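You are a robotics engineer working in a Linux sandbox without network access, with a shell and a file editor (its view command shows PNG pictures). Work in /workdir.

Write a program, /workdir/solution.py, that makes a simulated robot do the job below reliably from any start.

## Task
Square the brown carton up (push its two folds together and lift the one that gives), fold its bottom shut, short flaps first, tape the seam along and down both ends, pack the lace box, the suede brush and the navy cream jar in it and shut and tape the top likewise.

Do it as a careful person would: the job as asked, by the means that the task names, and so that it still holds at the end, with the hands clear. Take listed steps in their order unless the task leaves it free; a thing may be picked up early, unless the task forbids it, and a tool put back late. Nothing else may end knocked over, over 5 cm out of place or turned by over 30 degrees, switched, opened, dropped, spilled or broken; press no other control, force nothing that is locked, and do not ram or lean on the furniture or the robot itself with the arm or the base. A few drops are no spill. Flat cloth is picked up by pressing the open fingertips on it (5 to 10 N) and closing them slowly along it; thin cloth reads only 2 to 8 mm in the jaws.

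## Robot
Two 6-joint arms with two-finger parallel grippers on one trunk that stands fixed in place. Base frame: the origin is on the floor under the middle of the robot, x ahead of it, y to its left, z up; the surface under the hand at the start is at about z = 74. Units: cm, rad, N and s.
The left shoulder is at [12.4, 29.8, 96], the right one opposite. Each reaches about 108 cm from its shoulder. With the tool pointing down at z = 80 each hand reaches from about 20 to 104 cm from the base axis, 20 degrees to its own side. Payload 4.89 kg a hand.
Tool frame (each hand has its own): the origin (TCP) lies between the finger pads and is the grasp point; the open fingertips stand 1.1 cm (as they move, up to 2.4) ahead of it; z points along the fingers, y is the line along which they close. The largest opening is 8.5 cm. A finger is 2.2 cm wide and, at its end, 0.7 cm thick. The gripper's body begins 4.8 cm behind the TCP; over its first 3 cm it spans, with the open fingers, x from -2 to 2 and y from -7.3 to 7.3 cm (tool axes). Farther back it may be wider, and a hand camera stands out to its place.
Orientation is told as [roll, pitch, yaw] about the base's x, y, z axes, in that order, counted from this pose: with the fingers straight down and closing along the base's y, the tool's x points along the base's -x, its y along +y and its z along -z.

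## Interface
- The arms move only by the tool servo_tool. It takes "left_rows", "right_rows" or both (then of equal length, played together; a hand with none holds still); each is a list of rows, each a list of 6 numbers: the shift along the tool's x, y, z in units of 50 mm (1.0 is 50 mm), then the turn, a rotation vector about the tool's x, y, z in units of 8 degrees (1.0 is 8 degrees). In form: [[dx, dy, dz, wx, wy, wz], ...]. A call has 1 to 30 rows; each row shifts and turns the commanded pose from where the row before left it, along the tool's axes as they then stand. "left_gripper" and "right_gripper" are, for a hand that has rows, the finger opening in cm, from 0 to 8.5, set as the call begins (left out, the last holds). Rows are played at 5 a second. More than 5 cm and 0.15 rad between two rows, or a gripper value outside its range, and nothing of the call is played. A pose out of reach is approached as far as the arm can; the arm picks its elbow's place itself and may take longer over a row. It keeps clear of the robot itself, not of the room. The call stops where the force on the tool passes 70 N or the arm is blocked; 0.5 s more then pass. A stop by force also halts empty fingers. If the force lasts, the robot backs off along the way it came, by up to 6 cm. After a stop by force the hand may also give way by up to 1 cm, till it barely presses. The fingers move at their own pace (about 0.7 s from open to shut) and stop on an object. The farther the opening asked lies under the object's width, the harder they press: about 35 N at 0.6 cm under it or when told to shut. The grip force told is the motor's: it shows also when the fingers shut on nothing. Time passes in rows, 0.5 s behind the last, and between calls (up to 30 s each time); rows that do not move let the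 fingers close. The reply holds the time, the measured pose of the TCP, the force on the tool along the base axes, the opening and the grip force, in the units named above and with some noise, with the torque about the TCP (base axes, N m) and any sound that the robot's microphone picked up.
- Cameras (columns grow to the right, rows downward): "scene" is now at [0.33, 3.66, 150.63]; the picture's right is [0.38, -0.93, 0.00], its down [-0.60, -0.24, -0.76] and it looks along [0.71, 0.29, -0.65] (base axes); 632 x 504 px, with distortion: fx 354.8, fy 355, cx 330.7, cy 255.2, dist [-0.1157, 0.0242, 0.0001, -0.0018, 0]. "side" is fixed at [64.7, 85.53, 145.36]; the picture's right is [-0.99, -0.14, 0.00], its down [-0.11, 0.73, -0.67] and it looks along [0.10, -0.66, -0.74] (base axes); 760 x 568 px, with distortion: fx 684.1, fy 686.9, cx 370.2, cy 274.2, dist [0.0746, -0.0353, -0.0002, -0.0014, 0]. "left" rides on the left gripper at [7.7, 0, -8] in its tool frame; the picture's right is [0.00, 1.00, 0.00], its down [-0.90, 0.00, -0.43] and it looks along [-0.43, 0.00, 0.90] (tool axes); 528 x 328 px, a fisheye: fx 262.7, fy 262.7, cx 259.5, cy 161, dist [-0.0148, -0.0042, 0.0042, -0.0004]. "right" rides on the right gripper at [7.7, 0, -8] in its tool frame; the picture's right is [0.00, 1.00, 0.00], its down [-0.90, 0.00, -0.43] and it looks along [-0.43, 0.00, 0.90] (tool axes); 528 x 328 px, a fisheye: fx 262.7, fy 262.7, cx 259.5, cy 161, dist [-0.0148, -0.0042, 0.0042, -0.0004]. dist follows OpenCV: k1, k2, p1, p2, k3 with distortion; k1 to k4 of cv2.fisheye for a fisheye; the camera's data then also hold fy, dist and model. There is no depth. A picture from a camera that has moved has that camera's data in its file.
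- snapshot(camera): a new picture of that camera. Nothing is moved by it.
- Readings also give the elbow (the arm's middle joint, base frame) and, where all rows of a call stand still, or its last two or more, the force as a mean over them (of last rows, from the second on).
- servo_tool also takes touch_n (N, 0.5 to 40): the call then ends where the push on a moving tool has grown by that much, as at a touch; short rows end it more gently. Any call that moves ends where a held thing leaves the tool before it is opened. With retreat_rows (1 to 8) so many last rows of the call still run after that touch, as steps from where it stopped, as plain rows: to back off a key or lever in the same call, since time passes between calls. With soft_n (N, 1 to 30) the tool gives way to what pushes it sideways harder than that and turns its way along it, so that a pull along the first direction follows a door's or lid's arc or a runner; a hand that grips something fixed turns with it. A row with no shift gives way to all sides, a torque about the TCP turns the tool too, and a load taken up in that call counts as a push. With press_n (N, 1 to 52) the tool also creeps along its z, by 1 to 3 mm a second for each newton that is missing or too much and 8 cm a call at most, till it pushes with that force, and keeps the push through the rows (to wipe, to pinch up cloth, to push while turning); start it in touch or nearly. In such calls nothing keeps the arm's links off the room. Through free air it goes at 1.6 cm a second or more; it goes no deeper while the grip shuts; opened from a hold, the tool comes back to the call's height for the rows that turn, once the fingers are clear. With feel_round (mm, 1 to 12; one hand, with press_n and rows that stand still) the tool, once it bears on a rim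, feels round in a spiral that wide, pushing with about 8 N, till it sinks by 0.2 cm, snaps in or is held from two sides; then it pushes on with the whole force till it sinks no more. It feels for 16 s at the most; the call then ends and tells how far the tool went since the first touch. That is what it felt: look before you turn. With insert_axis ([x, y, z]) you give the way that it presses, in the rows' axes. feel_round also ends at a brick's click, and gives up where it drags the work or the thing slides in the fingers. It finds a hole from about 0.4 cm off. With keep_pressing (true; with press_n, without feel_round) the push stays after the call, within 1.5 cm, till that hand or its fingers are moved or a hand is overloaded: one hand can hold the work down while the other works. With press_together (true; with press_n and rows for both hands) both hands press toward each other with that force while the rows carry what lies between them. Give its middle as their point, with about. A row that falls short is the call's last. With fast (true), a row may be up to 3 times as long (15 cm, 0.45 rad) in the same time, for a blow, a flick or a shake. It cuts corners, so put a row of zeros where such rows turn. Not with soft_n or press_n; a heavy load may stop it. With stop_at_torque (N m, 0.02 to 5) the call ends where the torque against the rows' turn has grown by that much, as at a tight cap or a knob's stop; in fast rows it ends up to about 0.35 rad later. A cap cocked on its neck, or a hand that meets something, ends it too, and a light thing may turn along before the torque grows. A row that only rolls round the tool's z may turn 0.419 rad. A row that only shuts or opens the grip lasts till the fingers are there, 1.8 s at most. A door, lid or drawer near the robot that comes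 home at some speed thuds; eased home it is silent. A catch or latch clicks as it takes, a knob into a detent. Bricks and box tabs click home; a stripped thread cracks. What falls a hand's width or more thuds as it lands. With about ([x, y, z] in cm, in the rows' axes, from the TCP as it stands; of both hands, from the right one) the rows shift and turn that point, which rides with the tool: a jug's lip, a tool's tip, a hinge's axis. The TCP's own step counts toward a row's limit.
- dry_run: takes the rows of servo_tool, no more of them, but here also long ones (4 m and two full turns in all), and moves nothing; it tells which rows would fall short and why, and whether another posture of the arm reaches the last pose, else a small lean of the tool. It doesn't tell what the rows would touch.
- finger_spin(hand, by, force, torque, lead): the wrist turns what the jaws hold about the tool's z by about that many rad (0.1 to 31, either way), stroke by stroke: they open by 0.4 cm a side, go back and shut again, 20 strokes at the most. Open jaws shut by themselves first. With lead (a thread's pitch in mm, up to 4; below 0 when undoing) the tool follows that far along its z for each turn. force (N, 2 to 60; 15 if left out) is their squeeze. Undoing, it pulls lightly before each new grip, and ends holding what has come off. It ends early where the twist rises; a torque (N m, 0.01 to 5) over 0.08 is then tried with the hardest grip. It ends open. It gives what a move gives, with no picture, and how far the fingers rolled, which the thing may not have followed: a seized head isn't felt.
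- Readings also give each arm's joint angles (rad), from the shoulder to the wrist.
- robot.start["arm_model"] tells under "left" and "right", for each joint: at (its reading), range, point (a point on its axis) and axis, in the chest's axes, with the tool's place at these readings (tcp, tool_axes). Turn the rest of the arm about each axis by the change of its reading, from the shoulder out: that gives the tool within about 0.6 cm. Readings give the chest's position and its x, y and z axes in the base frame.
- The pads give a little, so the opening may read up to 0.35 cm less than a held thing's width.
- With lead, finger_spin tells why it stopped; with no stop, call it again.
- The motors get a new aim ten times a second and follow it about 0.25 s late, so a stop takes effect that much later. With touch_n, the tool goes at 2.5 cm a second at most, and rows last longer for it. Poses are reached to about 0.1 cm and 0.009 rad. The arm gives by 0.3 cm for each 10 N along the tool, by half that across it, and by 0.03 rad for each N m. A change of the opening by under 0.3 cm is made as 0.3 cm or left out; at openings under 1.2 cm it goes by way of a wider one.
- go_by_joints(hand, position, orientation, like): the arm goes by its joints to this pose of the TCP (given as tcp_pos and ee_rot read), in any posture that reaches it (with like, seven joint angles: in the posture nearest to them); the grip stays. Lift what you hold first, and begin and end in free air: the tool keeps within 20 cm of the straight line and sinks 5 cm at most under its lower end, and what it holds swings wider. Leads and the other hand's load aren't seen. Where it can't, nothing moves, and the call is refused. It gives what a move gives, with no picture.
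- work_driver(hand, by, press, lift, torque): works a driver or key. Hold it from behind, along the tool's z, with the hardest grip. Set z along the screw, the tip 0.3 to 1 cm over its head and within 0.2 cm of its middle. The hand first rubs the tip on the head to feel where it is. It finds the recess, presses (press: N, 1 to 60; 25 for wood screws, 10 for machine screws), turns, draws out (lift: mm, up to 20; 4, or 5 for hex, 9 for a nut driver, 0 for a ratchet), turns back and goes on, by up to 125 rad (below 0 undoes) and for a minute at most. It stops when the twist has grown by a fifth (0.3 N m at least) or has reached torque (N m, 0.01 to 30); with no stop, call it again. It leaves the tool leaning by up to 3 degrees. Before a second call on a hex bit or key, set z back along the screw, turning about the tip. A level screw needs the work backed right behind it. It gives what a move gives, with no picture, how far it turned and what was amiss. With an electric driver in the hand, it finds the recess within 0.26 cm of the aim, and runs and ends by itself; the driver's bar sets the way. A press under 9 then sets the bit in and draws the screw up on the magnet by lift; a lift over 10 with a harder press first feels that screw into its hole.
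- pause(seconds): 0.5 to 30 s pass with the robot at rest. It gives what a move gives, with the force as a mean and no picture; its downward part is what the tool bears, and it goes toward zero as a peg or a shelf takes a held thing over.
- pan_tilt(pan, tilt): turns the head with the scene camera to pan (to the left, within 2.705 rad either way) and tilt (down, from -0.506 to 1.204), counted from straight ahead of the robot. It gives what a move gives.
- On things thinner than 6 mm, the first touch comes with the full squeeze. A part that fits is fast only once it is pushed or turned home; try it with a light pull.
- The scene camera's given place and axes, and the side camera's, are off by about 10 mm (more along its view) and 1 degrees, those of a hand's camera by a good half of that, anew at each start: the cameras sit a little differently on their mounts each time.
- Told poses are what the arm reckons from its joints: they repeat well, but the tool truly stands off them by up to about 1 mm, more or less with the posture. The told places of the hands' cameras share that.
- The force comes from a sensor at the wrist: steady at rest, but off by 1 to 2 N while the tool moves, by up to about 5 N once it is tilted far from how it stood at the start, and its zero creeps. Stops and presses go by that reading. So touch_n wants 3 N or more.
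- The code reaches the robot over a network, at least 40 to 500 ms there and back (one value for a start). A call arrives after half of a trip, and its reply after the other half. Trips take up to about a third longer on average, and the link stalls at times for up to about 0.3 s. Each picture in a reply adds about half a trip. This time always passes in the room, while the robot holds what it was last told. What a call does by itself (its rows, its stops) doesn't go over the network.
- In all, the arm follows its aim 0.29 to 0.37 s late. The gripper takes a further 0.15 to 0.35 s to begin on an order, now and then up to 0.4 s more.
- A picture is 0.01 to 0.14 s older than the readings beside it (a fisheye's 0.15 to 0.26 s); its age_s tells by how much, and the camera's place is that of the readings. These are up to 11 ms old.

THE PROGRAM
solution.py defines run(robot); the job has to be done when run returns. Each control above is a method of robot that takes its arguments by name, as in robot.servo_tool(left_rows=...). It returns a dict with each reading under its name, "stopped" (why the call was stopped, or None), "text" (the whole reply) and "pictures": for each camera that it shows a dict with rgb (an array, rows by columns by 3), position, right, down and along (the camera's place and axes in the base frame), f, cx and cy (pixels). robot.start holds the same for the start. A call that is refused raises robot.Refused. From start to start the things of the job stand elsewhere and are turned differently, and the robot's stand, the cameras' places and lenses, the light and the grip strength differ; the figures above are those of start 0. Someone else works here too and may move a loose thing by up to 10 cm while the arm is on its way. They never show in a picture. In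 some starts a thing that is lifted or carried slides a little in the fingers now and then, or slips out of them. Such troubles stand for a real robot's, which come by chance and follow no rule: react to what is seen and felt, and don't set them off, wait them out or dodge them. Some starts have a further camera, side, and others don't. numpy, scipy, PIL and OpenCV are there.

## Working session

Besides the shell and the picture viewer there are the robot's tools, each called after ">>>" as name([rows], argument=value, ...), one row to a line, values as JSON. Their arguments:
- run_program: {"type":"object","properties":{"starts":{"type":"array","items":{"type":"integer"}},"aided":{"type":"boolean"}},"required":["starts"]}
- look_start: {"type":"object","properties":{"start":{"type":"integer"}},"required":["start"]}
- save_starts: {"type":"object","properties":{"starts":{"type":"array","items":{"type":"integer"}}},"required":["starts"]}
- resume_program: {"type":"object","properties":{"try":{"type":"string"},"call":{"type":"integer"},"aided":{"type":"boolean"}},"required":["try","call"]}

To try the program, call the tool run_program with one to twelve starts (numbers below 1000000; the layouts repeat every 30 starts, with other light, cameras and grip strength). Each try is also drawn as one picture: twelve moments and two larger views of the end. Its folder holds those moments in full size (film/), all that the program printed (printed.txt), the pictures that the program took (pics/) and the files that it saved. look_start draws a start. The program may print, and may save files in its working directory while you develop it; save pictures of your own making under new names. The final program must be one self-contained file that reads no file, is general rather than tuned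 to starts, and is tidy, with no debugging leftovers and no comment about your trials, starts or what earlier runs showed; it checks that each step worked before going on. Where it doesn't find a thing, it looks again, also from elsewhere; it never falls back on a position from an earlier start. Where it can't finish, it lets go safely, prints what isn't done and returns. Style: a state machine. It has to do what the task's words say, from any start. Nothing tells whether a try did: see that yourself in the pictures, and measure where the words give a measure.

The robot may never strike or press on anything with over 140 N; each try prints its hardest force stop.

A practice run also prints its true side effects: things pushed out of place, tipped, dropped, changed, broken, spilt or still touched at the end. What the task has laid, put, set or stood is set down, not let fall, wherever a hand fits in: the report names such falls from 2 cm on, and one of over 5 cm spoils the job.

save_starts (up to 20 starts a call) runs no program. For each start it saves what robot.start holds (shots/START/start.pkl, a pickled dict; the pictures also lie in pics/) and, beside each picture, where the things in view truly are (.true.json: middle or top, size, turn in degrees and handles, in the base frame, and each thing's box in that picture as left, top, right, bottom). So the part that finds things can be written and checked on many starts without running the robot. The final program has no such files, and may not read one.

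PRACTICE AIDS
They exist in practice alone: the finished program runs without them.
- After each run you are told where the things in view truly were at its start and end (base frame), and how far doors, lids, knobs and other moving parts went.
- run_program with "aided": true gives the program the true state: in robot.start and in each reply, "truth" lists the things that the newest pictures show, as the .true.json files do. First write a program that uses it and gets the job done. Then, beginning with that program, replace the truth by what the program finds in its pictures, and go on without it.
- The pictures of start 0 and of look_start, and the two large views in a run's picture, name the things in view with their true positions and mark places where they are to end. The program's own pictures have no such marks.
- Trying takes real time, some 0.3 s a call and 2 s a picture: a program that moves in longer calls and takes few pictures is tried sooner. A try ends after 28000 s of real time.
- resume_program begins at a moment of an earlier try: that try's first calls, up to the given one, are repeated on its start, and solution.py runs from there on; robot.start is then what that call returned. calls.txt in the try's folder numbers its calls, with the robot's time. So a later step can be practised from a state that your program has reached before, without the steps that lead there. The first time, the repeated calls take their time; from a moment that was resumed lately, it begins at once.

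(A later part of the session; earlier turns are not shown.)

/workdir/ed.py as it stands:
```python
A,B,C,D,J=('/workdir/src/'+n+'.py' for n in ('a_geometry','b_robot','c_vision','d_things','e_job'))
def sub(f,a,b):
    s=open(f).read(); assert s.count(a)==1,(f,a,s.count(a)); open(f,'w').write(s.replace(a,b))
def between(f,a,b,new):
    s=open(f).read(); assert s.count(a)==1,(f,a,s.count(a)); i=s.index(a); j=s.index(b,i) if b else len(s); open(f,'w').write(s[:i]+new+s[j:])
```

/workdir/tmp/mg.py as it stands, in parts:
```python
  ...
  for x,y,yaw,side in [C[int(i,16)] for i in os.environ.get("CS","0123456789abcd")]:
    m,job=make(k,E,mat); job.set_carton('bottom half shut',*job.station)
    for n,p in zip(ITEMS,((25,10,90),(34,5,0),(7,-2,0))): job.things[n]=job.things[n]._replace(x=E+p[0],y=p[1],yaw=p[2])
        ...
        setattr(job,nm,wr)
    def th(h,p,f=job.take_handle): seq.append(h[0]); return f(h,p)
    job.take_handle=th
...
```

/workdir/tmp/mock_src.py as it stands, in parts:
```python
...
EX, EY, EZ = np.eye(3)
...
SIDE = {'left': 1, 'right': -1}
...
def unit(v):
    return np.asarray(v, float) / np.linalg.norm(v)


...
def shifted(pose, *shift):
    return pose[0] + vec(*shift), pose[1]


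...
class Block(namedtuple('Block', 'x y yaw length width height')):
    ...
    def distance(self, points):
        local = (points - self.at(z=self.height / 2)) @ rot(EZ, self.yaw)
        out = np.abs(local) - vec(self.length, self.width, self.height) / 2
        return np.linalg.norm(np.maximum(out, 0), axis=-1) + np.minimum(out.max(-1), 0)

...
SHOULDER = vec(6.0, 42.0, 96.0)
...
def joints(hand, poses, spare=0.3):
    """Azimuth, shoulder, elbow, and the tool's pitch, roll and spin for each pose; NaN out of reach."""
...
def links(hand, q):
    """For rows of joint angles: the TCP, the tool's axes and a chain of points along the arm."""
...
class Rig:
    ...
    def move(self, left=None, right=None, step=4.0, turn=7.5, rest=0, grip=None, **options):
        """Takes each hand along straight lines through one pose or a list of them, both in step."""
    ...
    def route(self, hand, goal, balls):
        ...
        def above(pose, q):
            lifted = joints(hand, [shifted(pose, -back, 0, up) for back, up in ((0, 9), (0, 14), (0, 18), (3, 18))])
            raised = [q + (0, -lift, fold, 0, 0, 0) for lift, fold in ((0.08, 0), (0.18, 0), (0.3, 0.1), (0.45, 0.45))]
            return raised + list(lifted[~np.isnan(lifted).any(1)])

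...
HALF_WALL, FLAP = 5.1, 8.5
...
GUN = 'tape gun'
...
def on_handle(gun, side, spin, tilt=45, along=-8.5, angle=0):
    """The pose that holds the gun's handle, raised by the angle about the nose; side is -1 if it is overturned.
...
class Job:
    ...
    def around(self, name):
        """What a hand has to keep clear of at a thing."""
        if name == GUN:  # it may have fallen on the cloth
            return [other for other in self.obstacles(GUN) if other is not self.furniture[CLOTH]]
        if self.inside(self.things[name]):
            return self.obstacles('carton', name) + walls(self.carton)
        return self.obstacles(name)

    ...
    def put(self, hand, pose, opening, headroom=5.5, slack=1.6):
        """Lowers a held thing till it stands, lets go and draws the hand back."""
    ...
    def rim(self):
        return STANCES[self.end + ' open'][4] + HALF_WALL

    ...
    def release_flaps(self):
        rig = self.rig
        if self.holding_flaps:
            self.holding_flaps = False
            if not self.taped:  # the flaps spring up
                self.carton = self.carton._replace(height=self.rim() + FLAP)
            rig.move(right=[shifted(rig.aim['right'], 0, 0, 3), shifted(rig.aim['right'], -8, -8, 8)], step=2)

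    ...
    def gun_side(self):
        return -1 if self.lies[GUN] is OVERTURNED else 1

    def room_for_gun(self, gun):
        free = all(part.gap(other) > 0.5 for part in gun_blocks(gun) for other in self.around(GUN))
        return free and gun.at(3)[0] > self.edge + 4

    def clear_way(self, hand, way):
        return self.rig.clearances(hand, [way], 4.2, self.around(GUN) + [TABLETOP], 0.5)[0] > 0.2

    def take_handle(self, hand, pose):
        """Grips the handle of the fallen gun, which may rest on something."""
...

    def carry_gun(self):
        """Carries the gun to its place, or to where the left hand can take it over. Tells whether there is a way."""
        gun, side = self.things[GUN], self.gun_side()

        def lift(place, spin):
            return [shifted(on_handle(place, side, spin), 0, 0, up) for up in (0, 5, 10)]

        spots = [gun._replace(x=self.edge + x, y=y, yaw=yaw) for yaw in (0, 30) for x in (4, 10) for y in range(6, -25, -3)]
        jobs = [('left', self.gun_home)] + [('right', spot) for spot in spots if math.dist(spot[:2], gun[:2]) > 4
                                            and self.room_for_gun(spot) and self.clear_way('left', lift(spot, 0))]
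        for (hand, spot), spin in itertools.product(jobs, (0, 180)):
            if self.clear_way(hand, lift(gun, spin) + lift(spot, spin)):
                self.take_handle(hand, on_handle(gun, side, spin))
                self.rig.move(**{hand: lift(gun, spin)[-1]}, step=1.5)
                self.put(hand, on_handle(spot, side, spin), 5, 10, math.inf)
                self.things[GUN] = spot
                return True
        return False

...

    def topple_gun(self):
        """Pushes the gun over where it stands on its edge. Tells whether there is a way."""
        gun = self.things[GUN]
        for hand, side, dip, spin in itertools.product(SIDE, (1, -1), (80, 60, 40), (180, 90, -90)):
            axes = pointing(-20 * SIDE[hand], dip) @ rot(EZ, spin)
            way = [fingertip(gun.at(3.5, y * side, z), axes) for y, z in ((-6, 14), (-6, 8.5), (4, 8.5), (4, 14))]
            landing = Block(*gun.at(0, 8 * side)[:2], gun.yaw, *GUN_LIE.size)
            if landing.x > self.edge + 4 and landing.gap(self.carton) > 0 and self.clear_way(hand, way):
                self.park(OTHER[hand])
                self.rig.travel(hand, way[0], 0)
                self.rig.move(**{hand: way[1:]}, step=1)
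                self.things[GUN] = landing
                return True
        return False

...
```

```bash
cd /workdir; cat > tmp/e4.py <<'E'
from ed import *
between(J,"    def carry_gun(self):","    def topple_gun(self):",'''    def can_carry(self, gun, side, spin):
        return self.clear_way('left', [shifted(on_handle(gun, side, spin), 0, 0, up) for up in (0, 5, 10)])

    def carry_gun(self):
        """Carries the gun to its place as it lies. Tells whether there is a way."""
        gun, home, side = self.things[GUN], self.gun_home, self.gun_side()
        for spin in (0, 180):
            if self.can_carry(gun, side, spin) and self.can_carry(home, side, spin):
                self.take_handle('left', on_handle(gun, side, spin))
                self.rig.move(left=shifted(self.rig.aim['left'], 0, 0, 10), step=1.5)
                self.put('left', on_handle(home, side, spin), 5, 10, math.inf)
                self.things[GUN] = home
                return True
        return False

    def swing_gun(self):
        """Lifts the gun till it hangs by the end of its handle, and lays it down where it can be carried from."""
        rig, gun, side = self.rig, self.things[GUN], self.gun_side()
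        spots = [gun._replace(x=self.edge + x, y=y, yaw=yaw) for yaw in (0, 25, -25) for x in (4, 10, 16) for y in range(-24, 64, 3)]
        spots = [spot for spot in spots if self.room_for_gun(spot) and self.can_carry(spot, 1, 0)]
        spots.sort(key=lambda spot: math.dist(spot[:2], gun[:2]) + abs(spot.yaw) / 5)
        for tilt, hand, spin, back in itertools.product((15, 0, 30, -15, -30), SIDE, (0, 180), (0, 8, 16)):
            grip, turn_over = on_handle(gun, side, spin, tilt, -12.5), side < 0 <= tilt
            inward = unit((SHOULDER * (1, SIDE[hand], 1) - grip[0]) * (1, 1, 0))
            up = [grip, shifted(grip, 0, 0, 8), shifted(grip, *(back * inward + 30 * EZ))]
            for spot in spots[:12] if self.clear_way(hand, up) else ():
                down = [on_handle(spot, 1 if turn_over else side, spin + 180 * turn_over, 45, -12.5, angle)
                        for angle in range(80, -1, -10)]
                places, axes, _ = links(hand, np.linspace(*joints(hand, [up[-1], shifted(down[0], 0, 0, 3)], None), 30))
                across, hanging = list(zip(places, axes)), places - 20 * EZ
                if self.clear_way(hand, across + down) and min(block.distance(hanging).min() for block in self.around(GUN)) > 4:
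                    self.take_handle(hand, grip)
                    rig.move(**{hand: up[1:] + across + down[:-1]}, step=2)
                    rig.move(**{hand: shifted(down[-1], 0, 0, -0.3)}, step=0.5, touch_n=8)
                    rig.held[hand], self.things[GUN] = None, spot
                    rig.grip(hand, 5)
                    rig.move(**{hand: shifted(down[-1], 0, 0, 8)}, step=2)
                    return True
        return False

''')
sub(J,"self.carton._replace(height=self.rim() + FLAP)","self.carton._replace(height=self.rim() + 6)")
sub(B,"((0, 9), (0, 14), (0, 18), (3, 18))","((0, 9), (0, 14), (0, 18), (3, 18), (3, 24))")
E
PYTHONPATH=. python3 tmp/e4.py
sed -i "s/m,job=make(k,E,mat); job.set_carton('bottom half shut',\*job.station)/m,job=make(k,E,mat); job.set_carton('bottom shut',*job.station); job.carton=job.carton._replace(height=24.7)/; s/def th(h,p,f=job.take_handle): seq.append(h\[0\]); return f(h,p)/def th(h,p,f=job.take_handle):\n        seq.append(h[0]); f(h,p)\n        if sys._getframe(1).f_code.co_name=='swing_gun': job.rig.held[h]=job.rig.held[h]._replace(balls=np.zeros((1,4)))/" tmp/mg.py; time K=0,7,8 python3 tmp/mg.py
```

```text
0 58.7 (24, -16, 72, 0) r swing (75,-15,0) l TROUBLE the left hand finds no clear way to [75. 56. 87.] 7s 
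0 58.7 (24, -16, 72, 1) r swing (75,-15,0) l TROUBLE the left hand finds no clear way to [75. 56. 87.] 5s 
0 58.7 (24.4, 34.4, 281, 0) pull (81,44,281) l carry (83,60,10) OK 5s {'carton left': 0.1}
0 58.7 (37, 51, 268, 1) pull (88,57,268) l swing (75,57,0) l carry (83,60,10) OK 3s {'carton left': 0.2}
0 58.7 (35, 58, 196, 1) pull (84,58,196) l swing (75,57,0) l carry (83,60,10) OK 3s 
0 58.7 (17, -9, 93, 2) toppl (68,-9,93) r swing (69,-12,0) l TROUBLE the left hand finds no clear way to [75. 56. 87.] 5s 
0 58.7 (27, 30, -90, 2) pull (84,40,-90) pull (82,50,-90) pull (84,60,-90) toppl (92,60,-90) l swing (75,60,0) l carry (83,60,10) OK 6s 
0 58.7 (20, 60, -90, 1) l swing (75,60,0) l carry (83,60,10) OK 1s {'furn5 left': 2.0}
0 58.7 (10, -5, 200, 0) r swing (69,-12,0) l TROUBLE the left hand finds no clear way to [75. 56. 87.] 5s 
0 58.7 (16, -18, 158, 1) r swing (75,-15,0) l TROUBLE the left hand finds no clear way to [75. 56. 87.] 4s 
0 58.7 (24, -7, 105, 0) r swing (75,-9,0) l TROUBLE the left hand finds no clear way to [75. 56. 87.] 4s 
0 58.7 (18, -8, 128, 1) r swing (75,-9,0) l TROUBLE the left hand finds no clear way to [75. 56. 87.] 4s 
0 58.7 (10, 1, 77, 1) l swing (63,9,0) l carry (83,60,10) OK 4s 
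0 58.7 (30, 66, 150, 0) l swing (75,63,0) l carry (83,60,10) OK 3s 
7 68.7 (24, -16, 72, 0) r swing (85,-12,0) l TROUBLE the left hand finds no clear way to [85. 55. 87.] 5s 
7 68.7 (24, -16, 72, 1) r swing (85,-12,0) l TROUBLE the left hand finds no clear way to [85. 55. 87.] 6s 
7 68.7 (24.4, 34.4, 281, 0) l carry (93,58,10) OK 4s 
7 68.7 (37, 51, 268, 1) pull (96,54,268) pull (92,58,268) l swing (85,57,0) l carry (93,58,10) OK 5s 
7 68.7 (35, 58, 196, 1) pull (94,58,196) l swing (85,57,0) l carry (93,58,10) OK 3s 
7 68.7 (17, -9, 93, 2) toppl (78,-9,93) r swing (79,-12,0) l carry (93,58,10) OK 6s 
7 68.7 (27, 30, -90, 2) pull (94,40,-90) pull (92,50,-90) toppl (100,50,-90) pull (93,56,-90) l swing (85,57,0) l carry (93,58,10) OK 8s 
7 68.7 (20, 60, -90, 1) l swing (85,60,0) l carry (93,58,10) OK 1s {'furn5 left': 1.8}
7 68.7 (10, -5, 200, 0) r swing (79,-12,0) l carry (93,58,10) OK 5s 
7 68.7 (16, -18, 158, 1) r swing (85,-18,0) l TROUBLE the left hand finds no clear way to [85. 55. 87.] 6s 
7 68.7 (24, -7, 105, 0) TROUBLE there is no way to bring the tape gun back 2s 
7 68.7 (18, -8, 128, 1) r swing (85,-9,0) l TROUBLE the left hand finds no clear way to [85. 55. 87.] 5s 
7 68.7 (10, 1, 77, 1) l swing (73,-12,0) l carry (93,58,10) OK 7s 
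7 68.7 (30, 66, 150, 0) pull (94,57,150) l swing (85,57,0) l carry (93,58,10) OK 4s 
8 63.7 (24, -16, 72, 0) r swing (80,-12,0) l TROUBLE the left hand finds no clear way to [80. 55. 87.] 5s 
8 63.7 (24, -16, 72, 1) r swing (80,-12,0) l TROUBLE the left hand finds no clear way to [80. 55. 87.] 6s 
8 63.7 (24.4, 34.4, 281, 0) l swing (80,51,0) l carry (88,58,10) OK 4s 
8 63.7 (37, 51, 268, 1) pull (91,54,268) l swing (80,54,0) l carry (88,58,10) OK 4s 
8 63.7 (35, 58, 196, 1) pull (89,58,196) l swing (80,57,0) l carry (88,58,10) OK 3s 
8 63.7 (17, -9, 93, 2) toppl (73,-9,93) r swing (74,-12,0) l carry (88,58,10) OK 6s 
8 63.7 (27, 30, -90, 2) pull (89,40,-90) pull (87,50,-90) toppl (95,50,-90) l swing (80,51,0) l carry (88,58,10) OK 7s 
8 63.7 (20, 60, -90, 1) l swing (80,60,0) l carry (88,58,10) OK 2s {'furn5 left': 2.0}
8 63.7 (10, -5, 200, 0) r swing (74,-12,0) l carry (88,58,10) OK 6s 
8 63.7 (16, -18, 158, 1) r swing (80,-18,25) l TROUBLE the left hand finds no clear way to [ 73. -23.  85.] 4s 
8 63.7 (24, -7, 105, 0) r swing (80,-9,0) l TROUBLE the left hand finds no clear way to [80. 55. 87.] 5s 
8 63.7 (18, -8, 128, 1) r swing (80,-9,0) l TROUBLE the left hand finds no clear way to [80. 55. 87.] 5s 
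8 63.7 (10, 1, 77, 1) l swing (74,-12,0) l carry (88,58,10) OK 6s 
8 63.7 (30, 66, 150, 0) pull (89,57,150) l swing (80,57,0) l carry (88,58,10) OK 5s 
real	3m14.779s
user	3m11.592s
sys	0m3.339s
```

```bash
cd /workdir && ls && wc -l src/*.py && cat b.sh clean.sh && cat tmp/mg.py
```

```text
b.sh
cam.py
clean.sh
dv.py
ed.py
kin.py
last.py
lg.sh
lib0.py
log.txt
mock.py
mode.sh
mont.py
off.py
old
pics
runs
shots
solution.py
src
start0
tmp
tr.sh
truth.py
v.py
  166 src/a_geometry.py
  209 src/b_robot.py
  248 src/c_vision.py
  159 src/d_things.py
   83 src/dev.py
  943 src/e_job.py
 1808 total
# usage: sh b.sh [stop] [try call [state]]
cd /workdir; cat src/a_geometry.py src/b_robot.py src/c_vision.py src/d_things.py src/e_job.py src/dev.py > solution.py
python3 - "$@" <<'PY'
import sys,json
a=sys.argv[1:]+[None]*4
json.dump({'stop':a[0],'try':a[1],'call':int(a[2] or 0),'state':a[3]},open('/workdir/tmp/cfg.json','w'))
PY
python3 -m pyflakes solution.py 2>/dev/null | head; python3 -c "import ast;ast.parse(open('solution.py').read())"
cd /workdir; cat src/a_geometry.py src/b_robot.py src/c_vision.py src/d_things.py src/e_job.py > solution.py; python3 -m pyflakes solution.py 2>/dev/null; python3 -c "import ast;ast.parse(open('solution.py').read())"; wc solution.py
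import sys; sys.argv=['x']; __name__='m'
exec(open('/workdir/mock.py').read())
ES=pickle.load(open('/workdir/tmp/edges.pkl','rb'))
import itertools
C=((24,-16,72,0),(24,-16,72,1),(24.4,34.4,281,0),(37,51,268,1),(35,58,196,1),(17,-9,93,2),(27,30,-90,2),(20,60,-90,1),(10,-5,200,0),(16,-18,158,1),(24,-7,105,0),(18,-8,128,1),(10,1,77,1),(30,66,150,0))
for k in map(int,os.environ['K'].split(',')):
  E,mat=ES[k]
  for x,y,yaw,side in [C[int(i,16)] for i in os.environ.get("CS","0123456789abcd")]:
    m,job=make(k,E,mat); job.set_carton('bottom shut',*job.station); job.carton=job.carton._replace(height=24.7)
    for n,p in zip(ITEMS,((25,10,90),(34,5,0),(7,-2,0))): job.things[n]=job.things[n]._replace(x=E+p[0],y=p[1],yaw=p[2])
    job.gun_home=job.things[GUN]; job.things[GUN]=Block(E+x,y,yaw,*FALLEN_GUN[side].size); job.lies[GUN]=FALLEN_GUN[side]
    job.fallen.add(GUN); seq=[]; t=time.time()
    for nm,lie in (('swing_gun',0),('topple_gun',1),('carry_gun',None),('pull',None)):
        def wr(*a,f=getattr(job,nm),nm=nm,lie=lie):
            r=f(*a)
            if r:
                seq.append(nm[:5])
                if lie is not None: job.lies[GUN]=FALLEN_GUN[lie]
            return r
        setattr(job,nm,wr)
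    def th(h,p,f=job.take_handle):
        seq.append(h[0]); f(h,p)
        if sys._getframe(1).f_code.co_name=='swing_gun': job.rig.held[h]=job.rig.held[h]._replace(balls=np.zeros((1,4)))
    job.take_handle=th
    try:
        for _ in range(9):
            if job.return_gun()!='return_gun': seq.append('OK'); break
            seq.append('(%.0f,%.0f,%.0f)'%job.things[GUN][:3])
    except Trouble as e: seq.append('TROUBLE '+str(e))
    W={}
    for key,v in m.warn.items():
        if not key[0].startswith(("tape gun","table","furn2")): W[key[0]]=min(v,W.get(key[0],9))
    print(k,E,(x,y,yaw,side),' '.join(seq),'%.0fs'%(time.time()-t),W or '')
```

```bash
cd /workdir && sed -n 1,420p src/e_job.py
```

```text
# ---------------------------------------------------------------- the job

PARKED = {'left': (vec(46, 52, 106), DOWN), 'right': (vec(46, -32, 106), DOWN)}
HOLDING = pointing(20, 25) @ rot(EZ, 10)
FOLDING = rot(EY, -15) @ rot(EX, -35) @ rot(EZ, -90) @ DOWN


class Job:
    """What is known of the bench, and one method for each state; each returns the next state."""

    def __init__(self, robot):
        self.rig = Rig(robot, self.obstacles)
        self.mounts = {hand: np.zeros(6) for hand in SIDE}
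        self.furniture = [region(48, 140, -80, 90, 14), region(93, 140, -80, 90, 32), region(-50, 140, 84, 120, 120)]
        self.edge = self.station = self.carton = self.stance = self.view = self.latest = None
        self.things, self.lies, self.fallen = {}, {}, set()
        self.gun_home = self.gun_view = self.gun_slide = None
        self.holding_flaps, self.taped, self.unloaded = False, False, None
        self.end = 'bottom'
        self.packed, self.settled = set(), set()
        self.done = set()
        self.visits = Counter()

    # ------------------------------------------------------------ what is where

    def obstacles(self, *without):
        blocks = self.furniture + ([] if self.carton is None or 'carton' in without else [self.carton])
        without += tuple(hold.name for hold in self.rig.held.values() if hold)
        for name, block in self.things.items():
            if name not in without:
                blocks = blocks + (gun_blocks(block) if name == GUN else [block])
        return blocks

    def inside(self, block):
        return self.stance == 'top open' and self.carton.distance(block.at(z=5)) < 0

    def base(self, block):
        """How thick the card is that an item lies on."""
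        return 0.6 if self.inside(block) else 1.2 * (self.stance == 'flat' and block.gap(self.carton) < -0.5)

    def headroom(self, block):
        """How far a hand has to rise from an item before it can travel."""
        return 21 if self.inside(block) else 5.5 + 2 * (block.height > 5)

    def around(self, name):
        """What a hand has to keep clear of at a thing."""
        if name == GUN:  # it may have fallen on the cloth
            return [other for other in self.obstacles(GUN) if other is not self.furniture[CLOTH]]
        if self.inside(self.things[name]):
            return self.obstacles('carton', name) + walls(self.carton)
        return self.obstacles(name)

    def set_carton(self, stance, x, y, yaw=0.0):
        self.stance, self.carton = stance, Block(x, y, yaw, *STANCES[stance][:3])

    def picture(self, hand):
        self.latest = self.rig.picture(hand).mounted(self.mounts[hand])
        return self.latest

    def look(self, hand, target, distance, bearing=0, slant=0, spins=range(0, 360, 30)):
        """A picture of the target from as near the wished direction as the arm safely gets."""
        rig = self.rig
        wish = rot(rot(EZ, bearing) @ EY, slant) @ EZ
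        ways = [(0, 0)] + list(itertools.product((10, 20, 30, 42, 55), range(0, 360, 30)))
        options = [(viewpoint(target, distance, lean, toward, spin), rot(rot(EZ, toward) @ EY, lean) @ EZ)
                   for lean, toward in ways for spin in spins]
        q = joints(hand, [pose for pose, _ in options], 1.0)
        effort = np.linalg.norm((q - joints(hand, [rig.aim[hand]], None)) * (1, 1, 1, 1, 1, 0.4), axis=1)
        cost = effort + 5 * np.array([np.linalg.norm(direction - wish) for _, direction in options])
        for index in np.argsort(np.nan_to_num(cost, nan=1e3))[:np.isfinite(cost).sum()]:
            pose, direction = options[index]
            sight = target + np.linspace(3, distance, 12)[:, None] * direction
            hidden = self.carton is not None and self.carton.distance(target) > 1 > self.carton.distance(sight).min()
            if not hidden and q[index, 3] < 0.5 and rig.clearance(hand, q[index, None], hand_balls(8.5))[0] > 3:
                rig.travel(hand, pose, 8.5)
                return self.picture(hand)
        raise Trouble(f'the {hand} camera has no view of {target.round()}')

    def sight_carton(self, *stances):
        """Looks for the carton in one of the stances and notes where it is."""
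        last = self.carton
        for bearing, slant, distance in ((180, 0, 28), (150, 25, 30), (210, 25, 36)):
            distance += 8 * (stances[0] == 'flat')
            view = self.look('left', last.at(z=STANCES[stances[0]][2]), distance, bearing, slant,
                             last.yaw + vec(-20, 0, 20, 160, 200))
            area, yaws = last._replace(length=26, width=26), last.yaw + np.arange(-36, 37, 6)
            fits = {stance: locate([view], carton_shape(stance), area, yaws, 1.4) for stance in stances}
            stance, fit = max(fits.items(), key=lambda pair: pair[1].support)
            unmoved = stance == self.stance and math.dist(fit[:2], last[:2]) < 1 and abs(fit.yaw - last.yaw) < 4
            if fit.support > (0.4 if unmoved and slant else 0.6):  # bent flaps spoil a part of the outline
                self.set_carton(stance, *fit[:3])
                self.view = view
                return self.carton
        raise Trouble(f'the carton is not seen {stances[0]}')

    def recognise(self, name, views, area):
        """Notes where a thing is, and how it lies, if the views show it within the area."""
        lies, taken = [GUN_LIE] if name == GUN else ITEMS[name].lies[:1], []
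        if name in ITEMS and (name in self.fallen or area is self.carton):
            lies, taken = ITEMS[name].lies, [self.things[other] for other in earlier_items(name)]
        elif name in self.fallen:
            lies = FALLEN_GUN
        fits = [(locate(views, lie.shape, area, lie.yaws, taken=taken), lie) for lie in lies]
        fit, lie = max(fits, key=lambda pair: pair[0].support - pair[1].least_support)
        if fit.support > lie.least_support:
            self.things[name], self.lies[name] = Block(*fit[:3], *lie.size), lie
        return bool(fit.support > lie.least_support)

    def bench(self, name):
        """The part of the table where a thing may lie."""
        if name == GUN:
            return region(self.edge - 10, self.edge + 52, -45 if name in self.fallen else 35, 90)
        return region(self.edge, self.edge + 44, -25, 60)

    def find(self, name):
        """Looks closely at a thing: where it was last, then from other sides, then all over the table."""
        def look_into_carton(bearing, slant):
            view = self.look('left', self.carton.at(z=self.carton.height), 21, bearing, slant / 2.5)
            return self.recognise(name, [view], self.carton)

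        def look_at(target, *way):
            hand = 'right' if target[1] < -8 and not self.holding_flaps else 'left'
            if not self.holding_flaps:
                self.park(OTHER[hand])
            return self.look(hand, target, *way)

        def seen_closely(bearing, slant, again=True):
            last = self.things[name]
            if self.inside(last):
                return look_into_carton(bearing, slant)
            target = last.at(-4 * (name == GUN), 0, last.height)
            distance, size = (32, 50) if name == GUN else (25, 28)
            view = look_at(target, distance, bearing, slant)
            if not self.recognise(name, [view], Block(*target[:2], 0, size, size, 0)):
                return False
            now = self.things[name]
            centred = math.dist(target[:2], now.at(-4 * (name == GUN))[:2]) < 4
            return centred or not again or seen_closely(180, 0, False)

        if name in self.things and any(seen_closely(*way) for way in ((180, 0), (120, 25), (240, 25))):
            return self.things[name]
        if name in ITEMS and self.stance == 'top open' and look_into_carton(180, 0):
            return self.things[name]
        for x, y in ((12, 0), (30, 5), (30, 35), (15, 58), (35, 65), (20, -22)):
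            view = look_at(vec(self.edge + x, y, TABLE), 36)
            if self.recognise(name, [view], self.bench(name)) and seen_closely(180, 0):
                return self.things[name]
        raise Trouble(f'the {name} is not found')

    def park(self, hand):
        if np.linalg.norm(self.rig.pose(hand)[0] - PARKED[hand][0]) > 3:
            self.rig.travel(hand, PARKED[hand], 8.5)

    # ------------------------------------------------------------ finding everything

    def survey(self):
        """Finds the bench and the things on it, and the true places of the cameras from the flat carton."""
        stops = {'left': (((76, 34), 42, 20, 180, 0), ((80, 52), 38, 10, 180, -90),
                          ((80, 22), 38, 8, 180, -165), ((84, 10), 34, 15, 170, 100)),
                 'right': (((78, 16), 40, 25, 215, 20), ((78, 16), 38, 15, 230, -120), ((78, 20), 38, 20, 240, 110))}
        views, fits, again = {}, {}, self.visits['survey'] - 1
        for hand in ('right', 'left'):
            self.park(OTHER[hand])
            views[hand] = []
            for target, distance, slant, bearing, spin in stops[hand]:
                self.rig.travel(hand, viewpoint(vec(*target, TABLE), distance + 2 * again, slant + 4 * again, bearing, spin))
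                views[hand].append(self.rig.picture(hand))
            shape = carton_shape('flat')
            rough = locate(views[hand], shape, region(58, 102, 8, 50), range(-45, 46, 5), 1.6)
            self.mounts[hand] = np.zeros(6)
            fits[hand] = refine(views[hand], shape, np.array(rough[:3]), (2, 1.2, 0.7, 0.5), self.mounts[hand])
            if fits[hand].support < 0.65:
                raise Trouble(f'the {hand} camera does not show the flat carton')
        self.edge, contrast = table_edge(views['left'] + views['right'])
        if contrast < 2.5:
            raise Trouble('the edge of the table is not seen')
        mat = mat_edge(views['left'] + views['right'], self.edge)
        self.furniture = surroundings(self.edge, mat)
        self.set_carton('flat', *fits['left'][:3])
        for name in (*ITEMS, GUN):
            if not self.recognise(name, views['left'], self.bench(name)):
                self.find(name)
        self.station = work_place(self.edge, mat)
        return 'align'

    # ------------------------------------------------------------ making room

    def way_to_berth(self, flat):
        """The steps that take the flat carton square to the table's edge, where both arms reach its folds."""
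        x, gun = self.edge + 4.5, gun_blocks(self.things[GUN])

        def way_to(y):
            return [flat._replace(x=flat.x + (x - flat.x) * k, y=flat.y + (y - flat.y) * k, yaw=flat.yaw * (1 - k))
                    for k in np.linspace(0.125, 1, 8)]

        def room(way, blocks):
            """The gap to the blocks at the end of a way, less by what the way comes nearer to them."""
            gaps = np.minimum([[step.gap(block) for block in blocks] for step in (flat, *way)], 1)
            return gaps[-1].min() + (gaps.min(0) - gaps[[0, -1]].min(0)).min()

        def merit(y):
            way, fingers = way_to(y), region(x - 4, x + 4, y + 20, y + 23.5)
            return (room(way, [self.things[name] for name in ITEMS]) + 3 * min(room(way, gun), *map(fingers.gap, gun))
                    - 0.05 * abs(y - self.station[1] - 3))

        return way_to(max(np.arange(20, 42, 0.5), key=merit))

    def align(self):
        """Draws the flat carton to its berth under the fingertips of both hands."""
        rig = self.rig
        flat = self.sight_carton('flat')
        way = self.way_to_berth(flat)
        goal = way[-1]
        if abs(goal.x - flat.x) < 1.5 and abs(goal.y - flat.y) < 2.5 and abs(flat.yaw) < 3:
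            return 'gather'
        for name, block in self.things.items():
            if name in ITEMS and min(step.gap(block) for step in way) < min(0.3, flat.gap(block) - 0.2):
                self.find(name)
                if not (self.relocate(name, way) or self.pull(name, way)):
                    raise Trouble(f'there is no way to move the {name} out of the way')
                self.park('right')
                return 'align'
        touch = {'left': ((-1.5, 12, 1.1), rot(EY, -10) @ DOWN), 'right': ((-1.5, -13, 1.3), rot(EZ, 40) @ rot(EY, -30) @ DOWN)}

        def tips(block, height):
            return {hand: shifted(fingertip(block.at(*at), axes), 0, 0, height) for hand, (at, axes) in touch.items()}

        for hand, pose in tips(flat, 6).items():
            rig.travel(hand, pose, 0)
        rig.move(**tips(flat, 0.5), rest=3)
        for hand in SIDE:
            rig.press(hand, -EZ, 6, 1.6, rig.force(hand))
        depth = {hand: rig.aim[hand][0][2] - pose[0][2] for hand, pose in tips(flat, 0).items()}
        lag = 0.6 * unit(goal.at() - flat.at() + 1e-3)
        rig.move(**{hand: shifted(pose, *lag[:2], depth[hand]) for hand, pose in tips(goal, 0).items()}, step=1.2, rest=2)
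        self.carton = goal
        rig.move(**tips(goal, 7))
        self.park('right')
        return 'align'

    def way_in(self, block, pose):
        """The poses that lead to an item: along the fingers or, into the carton, straight down."""
        if self.inside(block):
            return [shifted(pose, 0, 0, up) for up in (self.headroom(block), 15, 11, 8, 5, 2.5, 0)]
        return [backed(pose, back) for back in (7, 3, 0)]

    def grasps(self, block, hands, tilts, blocks, margin=0.0, wrist=0.0):
        """The ways to take or leave an item that are in reach and clear of the blocks, best first."""
        options, found = list(itertools.product(range(0, 360, 15 if block.length < 5 else 180), tilts)), {}
        poses = [on_item(block, spin, tilt, self.base(block)) for spin, tilt in options]
        ways = [self.way_in(block, pose) + [shifted(pose, 0, 0, 5.5)] for pose in poses]
        for hand, play in itertools.product(hands, (2.8, 1.4, 0.9)[:2 + self.inside(block)]):
            gaps, heights = (self.rig.clearances(hand, ways, block.width + play, solids, 0.5 + margin)
                             for solids in (blocks, [TABLETOP]))
            for index in np.flatnonzero(np.minimum(gaps - margin / 2, heights) > 0.2):
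                grasp = Grasp(hand, *options[index], block.width + play)
                twist = abs(joints(hand, [poses[index]])[0, 5] - wrist)
                askew = abs(wrap(grasp.spin, 90)) / 15 * (block.length > block.width)
                cost = abs(grasp.tilt) / 20 + 0.3 * twist + askew - play + 0.5 * (hand == 'right') - min(gaps[index], 2)
                if askew < play:
                    found.setdefault(grasp[:3], (cost, grasp))
        return [grasp for _, grasp in sorted(found.values())]

    def packing_grasps(self, name, block, margin=0.0):
        """The ways to take an item when its turn comes, with the open carton standing by."""
        carton = Block(*self.station, 0.0, *STANCES['top open'][:3]) if self.stance == 'flat' else self.carton
        blocks = self.obstacles('carton', name, *earlier_items(name)) + [carton._replace(length=19.5, width=26.5)]
        blocks = self.around(name) if self.inside(block) else blocks
        return self.grasps(block, ['left'], [ITEMS[name].tilt], blocks, margin, math.radians(ITEMS[name].spin))

    def well_placed(self, name, block, margin=0.0):
        """Whether an item is out of the way of the work on the carton and can be taken for packing."""
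        x, y = self.station
        zones = [region(x - 30, x + 11.5, y - 19.5, y + 25)]
        if self.stance == 'flat':
            zones += [region(x - 30, self.carton.x + 7.5, min(self.carton.y - 26.5, y - 22), y), self.carton]
        return all(block.gap(zone) > margin for zone in zones) and bool(self.packing_grasps(name, block, margin))

    def relocate(self, name, reserved=()):
        """Carries an item to a free place beside or behind the carton. Tells whether there is a way."""
        block, blocks = self.things[name], self.obstacles(name) + list(reserved)
        ways = {}
        for grasp in self.grasps(block, SIDE, range(-55, 36, 5), self.around(name)):
            ways.setdefault((grasp.hand, grasp.tilt), grasp)
        yaws = range(0, 180 if block.length > block.width else 1, 30)
        spots = [block._replace(x=x, y=y, yaw=yaw) for x in self.edge + np.arange(7, 37, 1.5) for y in range(-10, 50, 2)
                 for yaw in yaws if ways and math.dist((x, y), SHOULDER[:2]) < 94]
        spots.sort(key=lambda spot: math.dist(spot[:2], block[:2]) + math.dist(spot[:2], SHOULDER[:2]))
        for for_good, spot in itertools.product((True, False)[:1 + bool(reserved)], spots):
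            if (all(spot.gap(other) > (3.2 if other.height < 5 else 2) for other in blocks)
                    and (not for_good or self.well_placed(name, spot, 0.8))):
                for grasp in ways.values():
                    for there in self.grasps(spot, [grasp.hand], [grasp.tilt], blocks):
                        self.packed.discard(name)
                        self.pick(name, grasp)
                        self.put(there.hand, on_item(spot, there.spin, there.tilt, 0), there.opening)
                        self.things[name] = spot
                        return True
        return False

    def pull_ends(self, name, blocks):
        """The places that a thing can be slid to, those where it can be taken first."""
        block = self.things[name]
        goal = (self.gun_home if name == GUN else self.slot(name) if self.inside(block) else SHOULDER)[:2]
        ends = []
        for length, bearing in itertools.product((10, 6, 3, 1.5), range(0, 360, 20)):
            trail = [block._replace(x=block.x + k * length * cos(bearing), y=block.y + k * length * sin(bearing))
                     for k in (0.3, 0.55, 0.8, 1)]
            end = trail[-1]
            if end.x > self.edge + 5 and all(part.gap(other) > min(0.3, block.gap(other) - 0.1)
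                                             for part in trail for other in blocks):
                stuck = name == GUN or not self.grasps(end, ['left'], range(-30, 31, 10), blocks, 0.6)
                off = math.dist(end[:2], goal)
                if not stuck or off < math.dist(block[:2], goal) - 1.5:
                    ends.append((stuck, off, end))
        return [end for _, _, end in sorted(ends)]

    def pull(self, name, reserved=()):
        """Slides a thing under the shut fingers toward a place where it can be taken. Tells whether there is a way."""
        rig, block = self.rig, self.things[name]
        blocks, spare = self.around(name), (block.length - block.width) / 2
        outward = math.degrees(math.atan2(block.y - SHOULDER[1], block.x - SHOULDER[0]))
        starts = [fingertip(block.at(along, 0, self.base(block) + block.height),
                            pointing(outward + swerve, dip) @ rot(EZ, spin))
                  for along in ((3,) if name == GUN else (0, spare, -spare))
                  for swerve in sorted(range(-150, 181, 30), key=abs)
                  for dip in (60, 70, 80, 50, 40, 32, 22) for spin in (0, 14, -14, 90, -90, 180)]
        rises = np.linspace(0, self.headroom(block) - 2, 7)
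        gaps = rig.clearances('left', [[shifted(start, 0, 0, up) for up in rises] for start in starts], 0, blocks, 0.4)
        starts = [start for start, gap in zip(starts, gaps) if gap > 0.4]
        ends = self.pull_ends(name, blocks) if starts else []
        for end in [end for end in ends if all(end.gap(other) > 0.5 for other in reserved)]:
            shift = end.at() - block.at()
            ways = [[shifted(start, *shift / 2)] + [shifted(start, *shift[:2], up) for up in rises] for start in starts]
            for index in np.flatnonzero(rig.clearances('left', ways, 0, blocks + [TABLETOP], 0.4) > 0.4):
                start = starts[index]
                self.park('right')
                rig.travel('left', shifted(start, 0, 0, rises[-1]), 0)
                zero = rig.feel('left')
                rig.move(left=shifted(start, 0, 0, -1.5), step=0.5, touch_n=4)
                rig.feel('left')
                rig.press('left', -EZ, 9 if name == GUN else 4.5, 1.5, zero)
                rig.move(left=shifted(rig.aim['left'], *shift), step=0.8, rest=2)
                self.things[name] = end
                rig.move(left=ways[index][-1], step=2)
                rig.grip('left', 8.5)
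                return True
        return False

    def gather(self):
        """Moves the items that lie in the way, or too far off to be packed past the standing carton."""
        misplaced = [name for name in ITEMS if not self.well_placed(name, self.things[name])]
        if not misplaced:
            return 'square'
        for action, name in itertools.product((self.relocate, self.pull), sorted(misplaced, key=lambda name: self.things[name].x)):
            if self.well_placed(name, self.find(name)) or action(name):
                self.park('right')
                self.find(name)
                return 'gather'
        raise Trouble(f'there is no way to move the {misplaced[0]}')

    # ------------------------------------------------------------ taking and putting

    def pick(self, name, grasp):
        """Takes an item and lifts it clear."""
        rig, hand, block = self.rig, grasp.hand, self.things[name]
        self.park(OTHER[hand])
        pose, headroom = on_item(block, grasp.spin, grasp.tilt, self.base(block)), self.headroom(block)
        rig.travel(hand, self.way_in(block, pose)[0], grasp.opening)
        if refine([self.picture(hand)], self.lies[name].shape, np.array(block[:3]), (0.8,)).support < 0.4:
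            raise Trouble(f'the {name} is no longer where it was')
        if rig.move(**{hand: pose}, step=0.5, touch_n=10):
            pose = shifted(rig.aim[hand], 0, 0, 0.5)
            if name not in self.fallen:  # one that has fallen may lie on top of something
                raise Trouble(f'the fingers meet something beside the {name}')
            rig.move(**{hand: pose})
        rig.grip(hand, min(block.width, block.height) - 1.2)
        if min(abs(rig.opening(hand) - size) for size in (block.width, block.height)) > 0.75:
            rig.grip(hand, grasp.opening)
            raise Trouble(f'the {name} is not in the fingers')
        self.note_hold(name, hand, pose, grasp.opening, headroom)
        rig.move(**{hand: shifted(pose, 0, 0, headroom)}, step=1.5)

    def note_hold(self, name, hand, pose, opening, headroom):
        block = self.things[name]
        if name == GUN:
            balls = GUN_BALLS * (1, self.gun_side(), 1, 1)
        else:
            balls = [(x * (block.length - block.width) / 2, 0, self.base(block) + block.height / 2,
                      max(block.width, block.height) / 2 + 0.2) for x in (-1, 0, 1)]
        balls = np.array([(*(block.at(*middle) - pose[0]) @ pose[1], radius) for *middle, radius in balls])
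        self.rig.held[hand] = Hold(name, self.rig.opening(hand), balls, pose, opening, headroom)

    def put(self, hand, pose, opening, headroom=5.5, slack=1.6):
        """Lowers a held thing till it stands, lets go and draws the hand back."""
        rig = self.rig
        rig.travel(hand, shifted(pose, 0, 0, headroom))
        rig.move(**{hand: shifted(pose, 0, 0, -1.5)}, step=0.5, touch_n=5)
        if rig.pose(hand)[0][2] > pose[0][2] + slack:
            raise Trouble(f'the {rig.held[hand].name} meets something on its way down')
        rig.held[hand] = None
        rig.grip(hand, opening)
        rig.move(**{hand: shifted(pose, 0, 0, headroom)}, step=2)

    def put_back(self, hand):
        _, _, _, pose, opening, headroom = self.rig.held[hand]
        if pose is None:  # the gun, held for taping
            self.rig.travel(hand, shifted(self.on_gun(self.gun_home, vec(0, 0, 0)), 0, 0, 7))
            self.watch_gun()
            pose, self.things[GUN] = self.on_gun(self.gun_home, vec(0, 0, 0)), self.gun_home
        self.put(hand, pose, opening, headroom, math.inf)

    # ------------------------------------------------------------ squaring and turning the carton

    def square(self):
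        """Pushes the two folds together, lifts the one that gives and bends the walls past upright."""
        rig = self.rig
        flat = self.sight_carton('flat')
```

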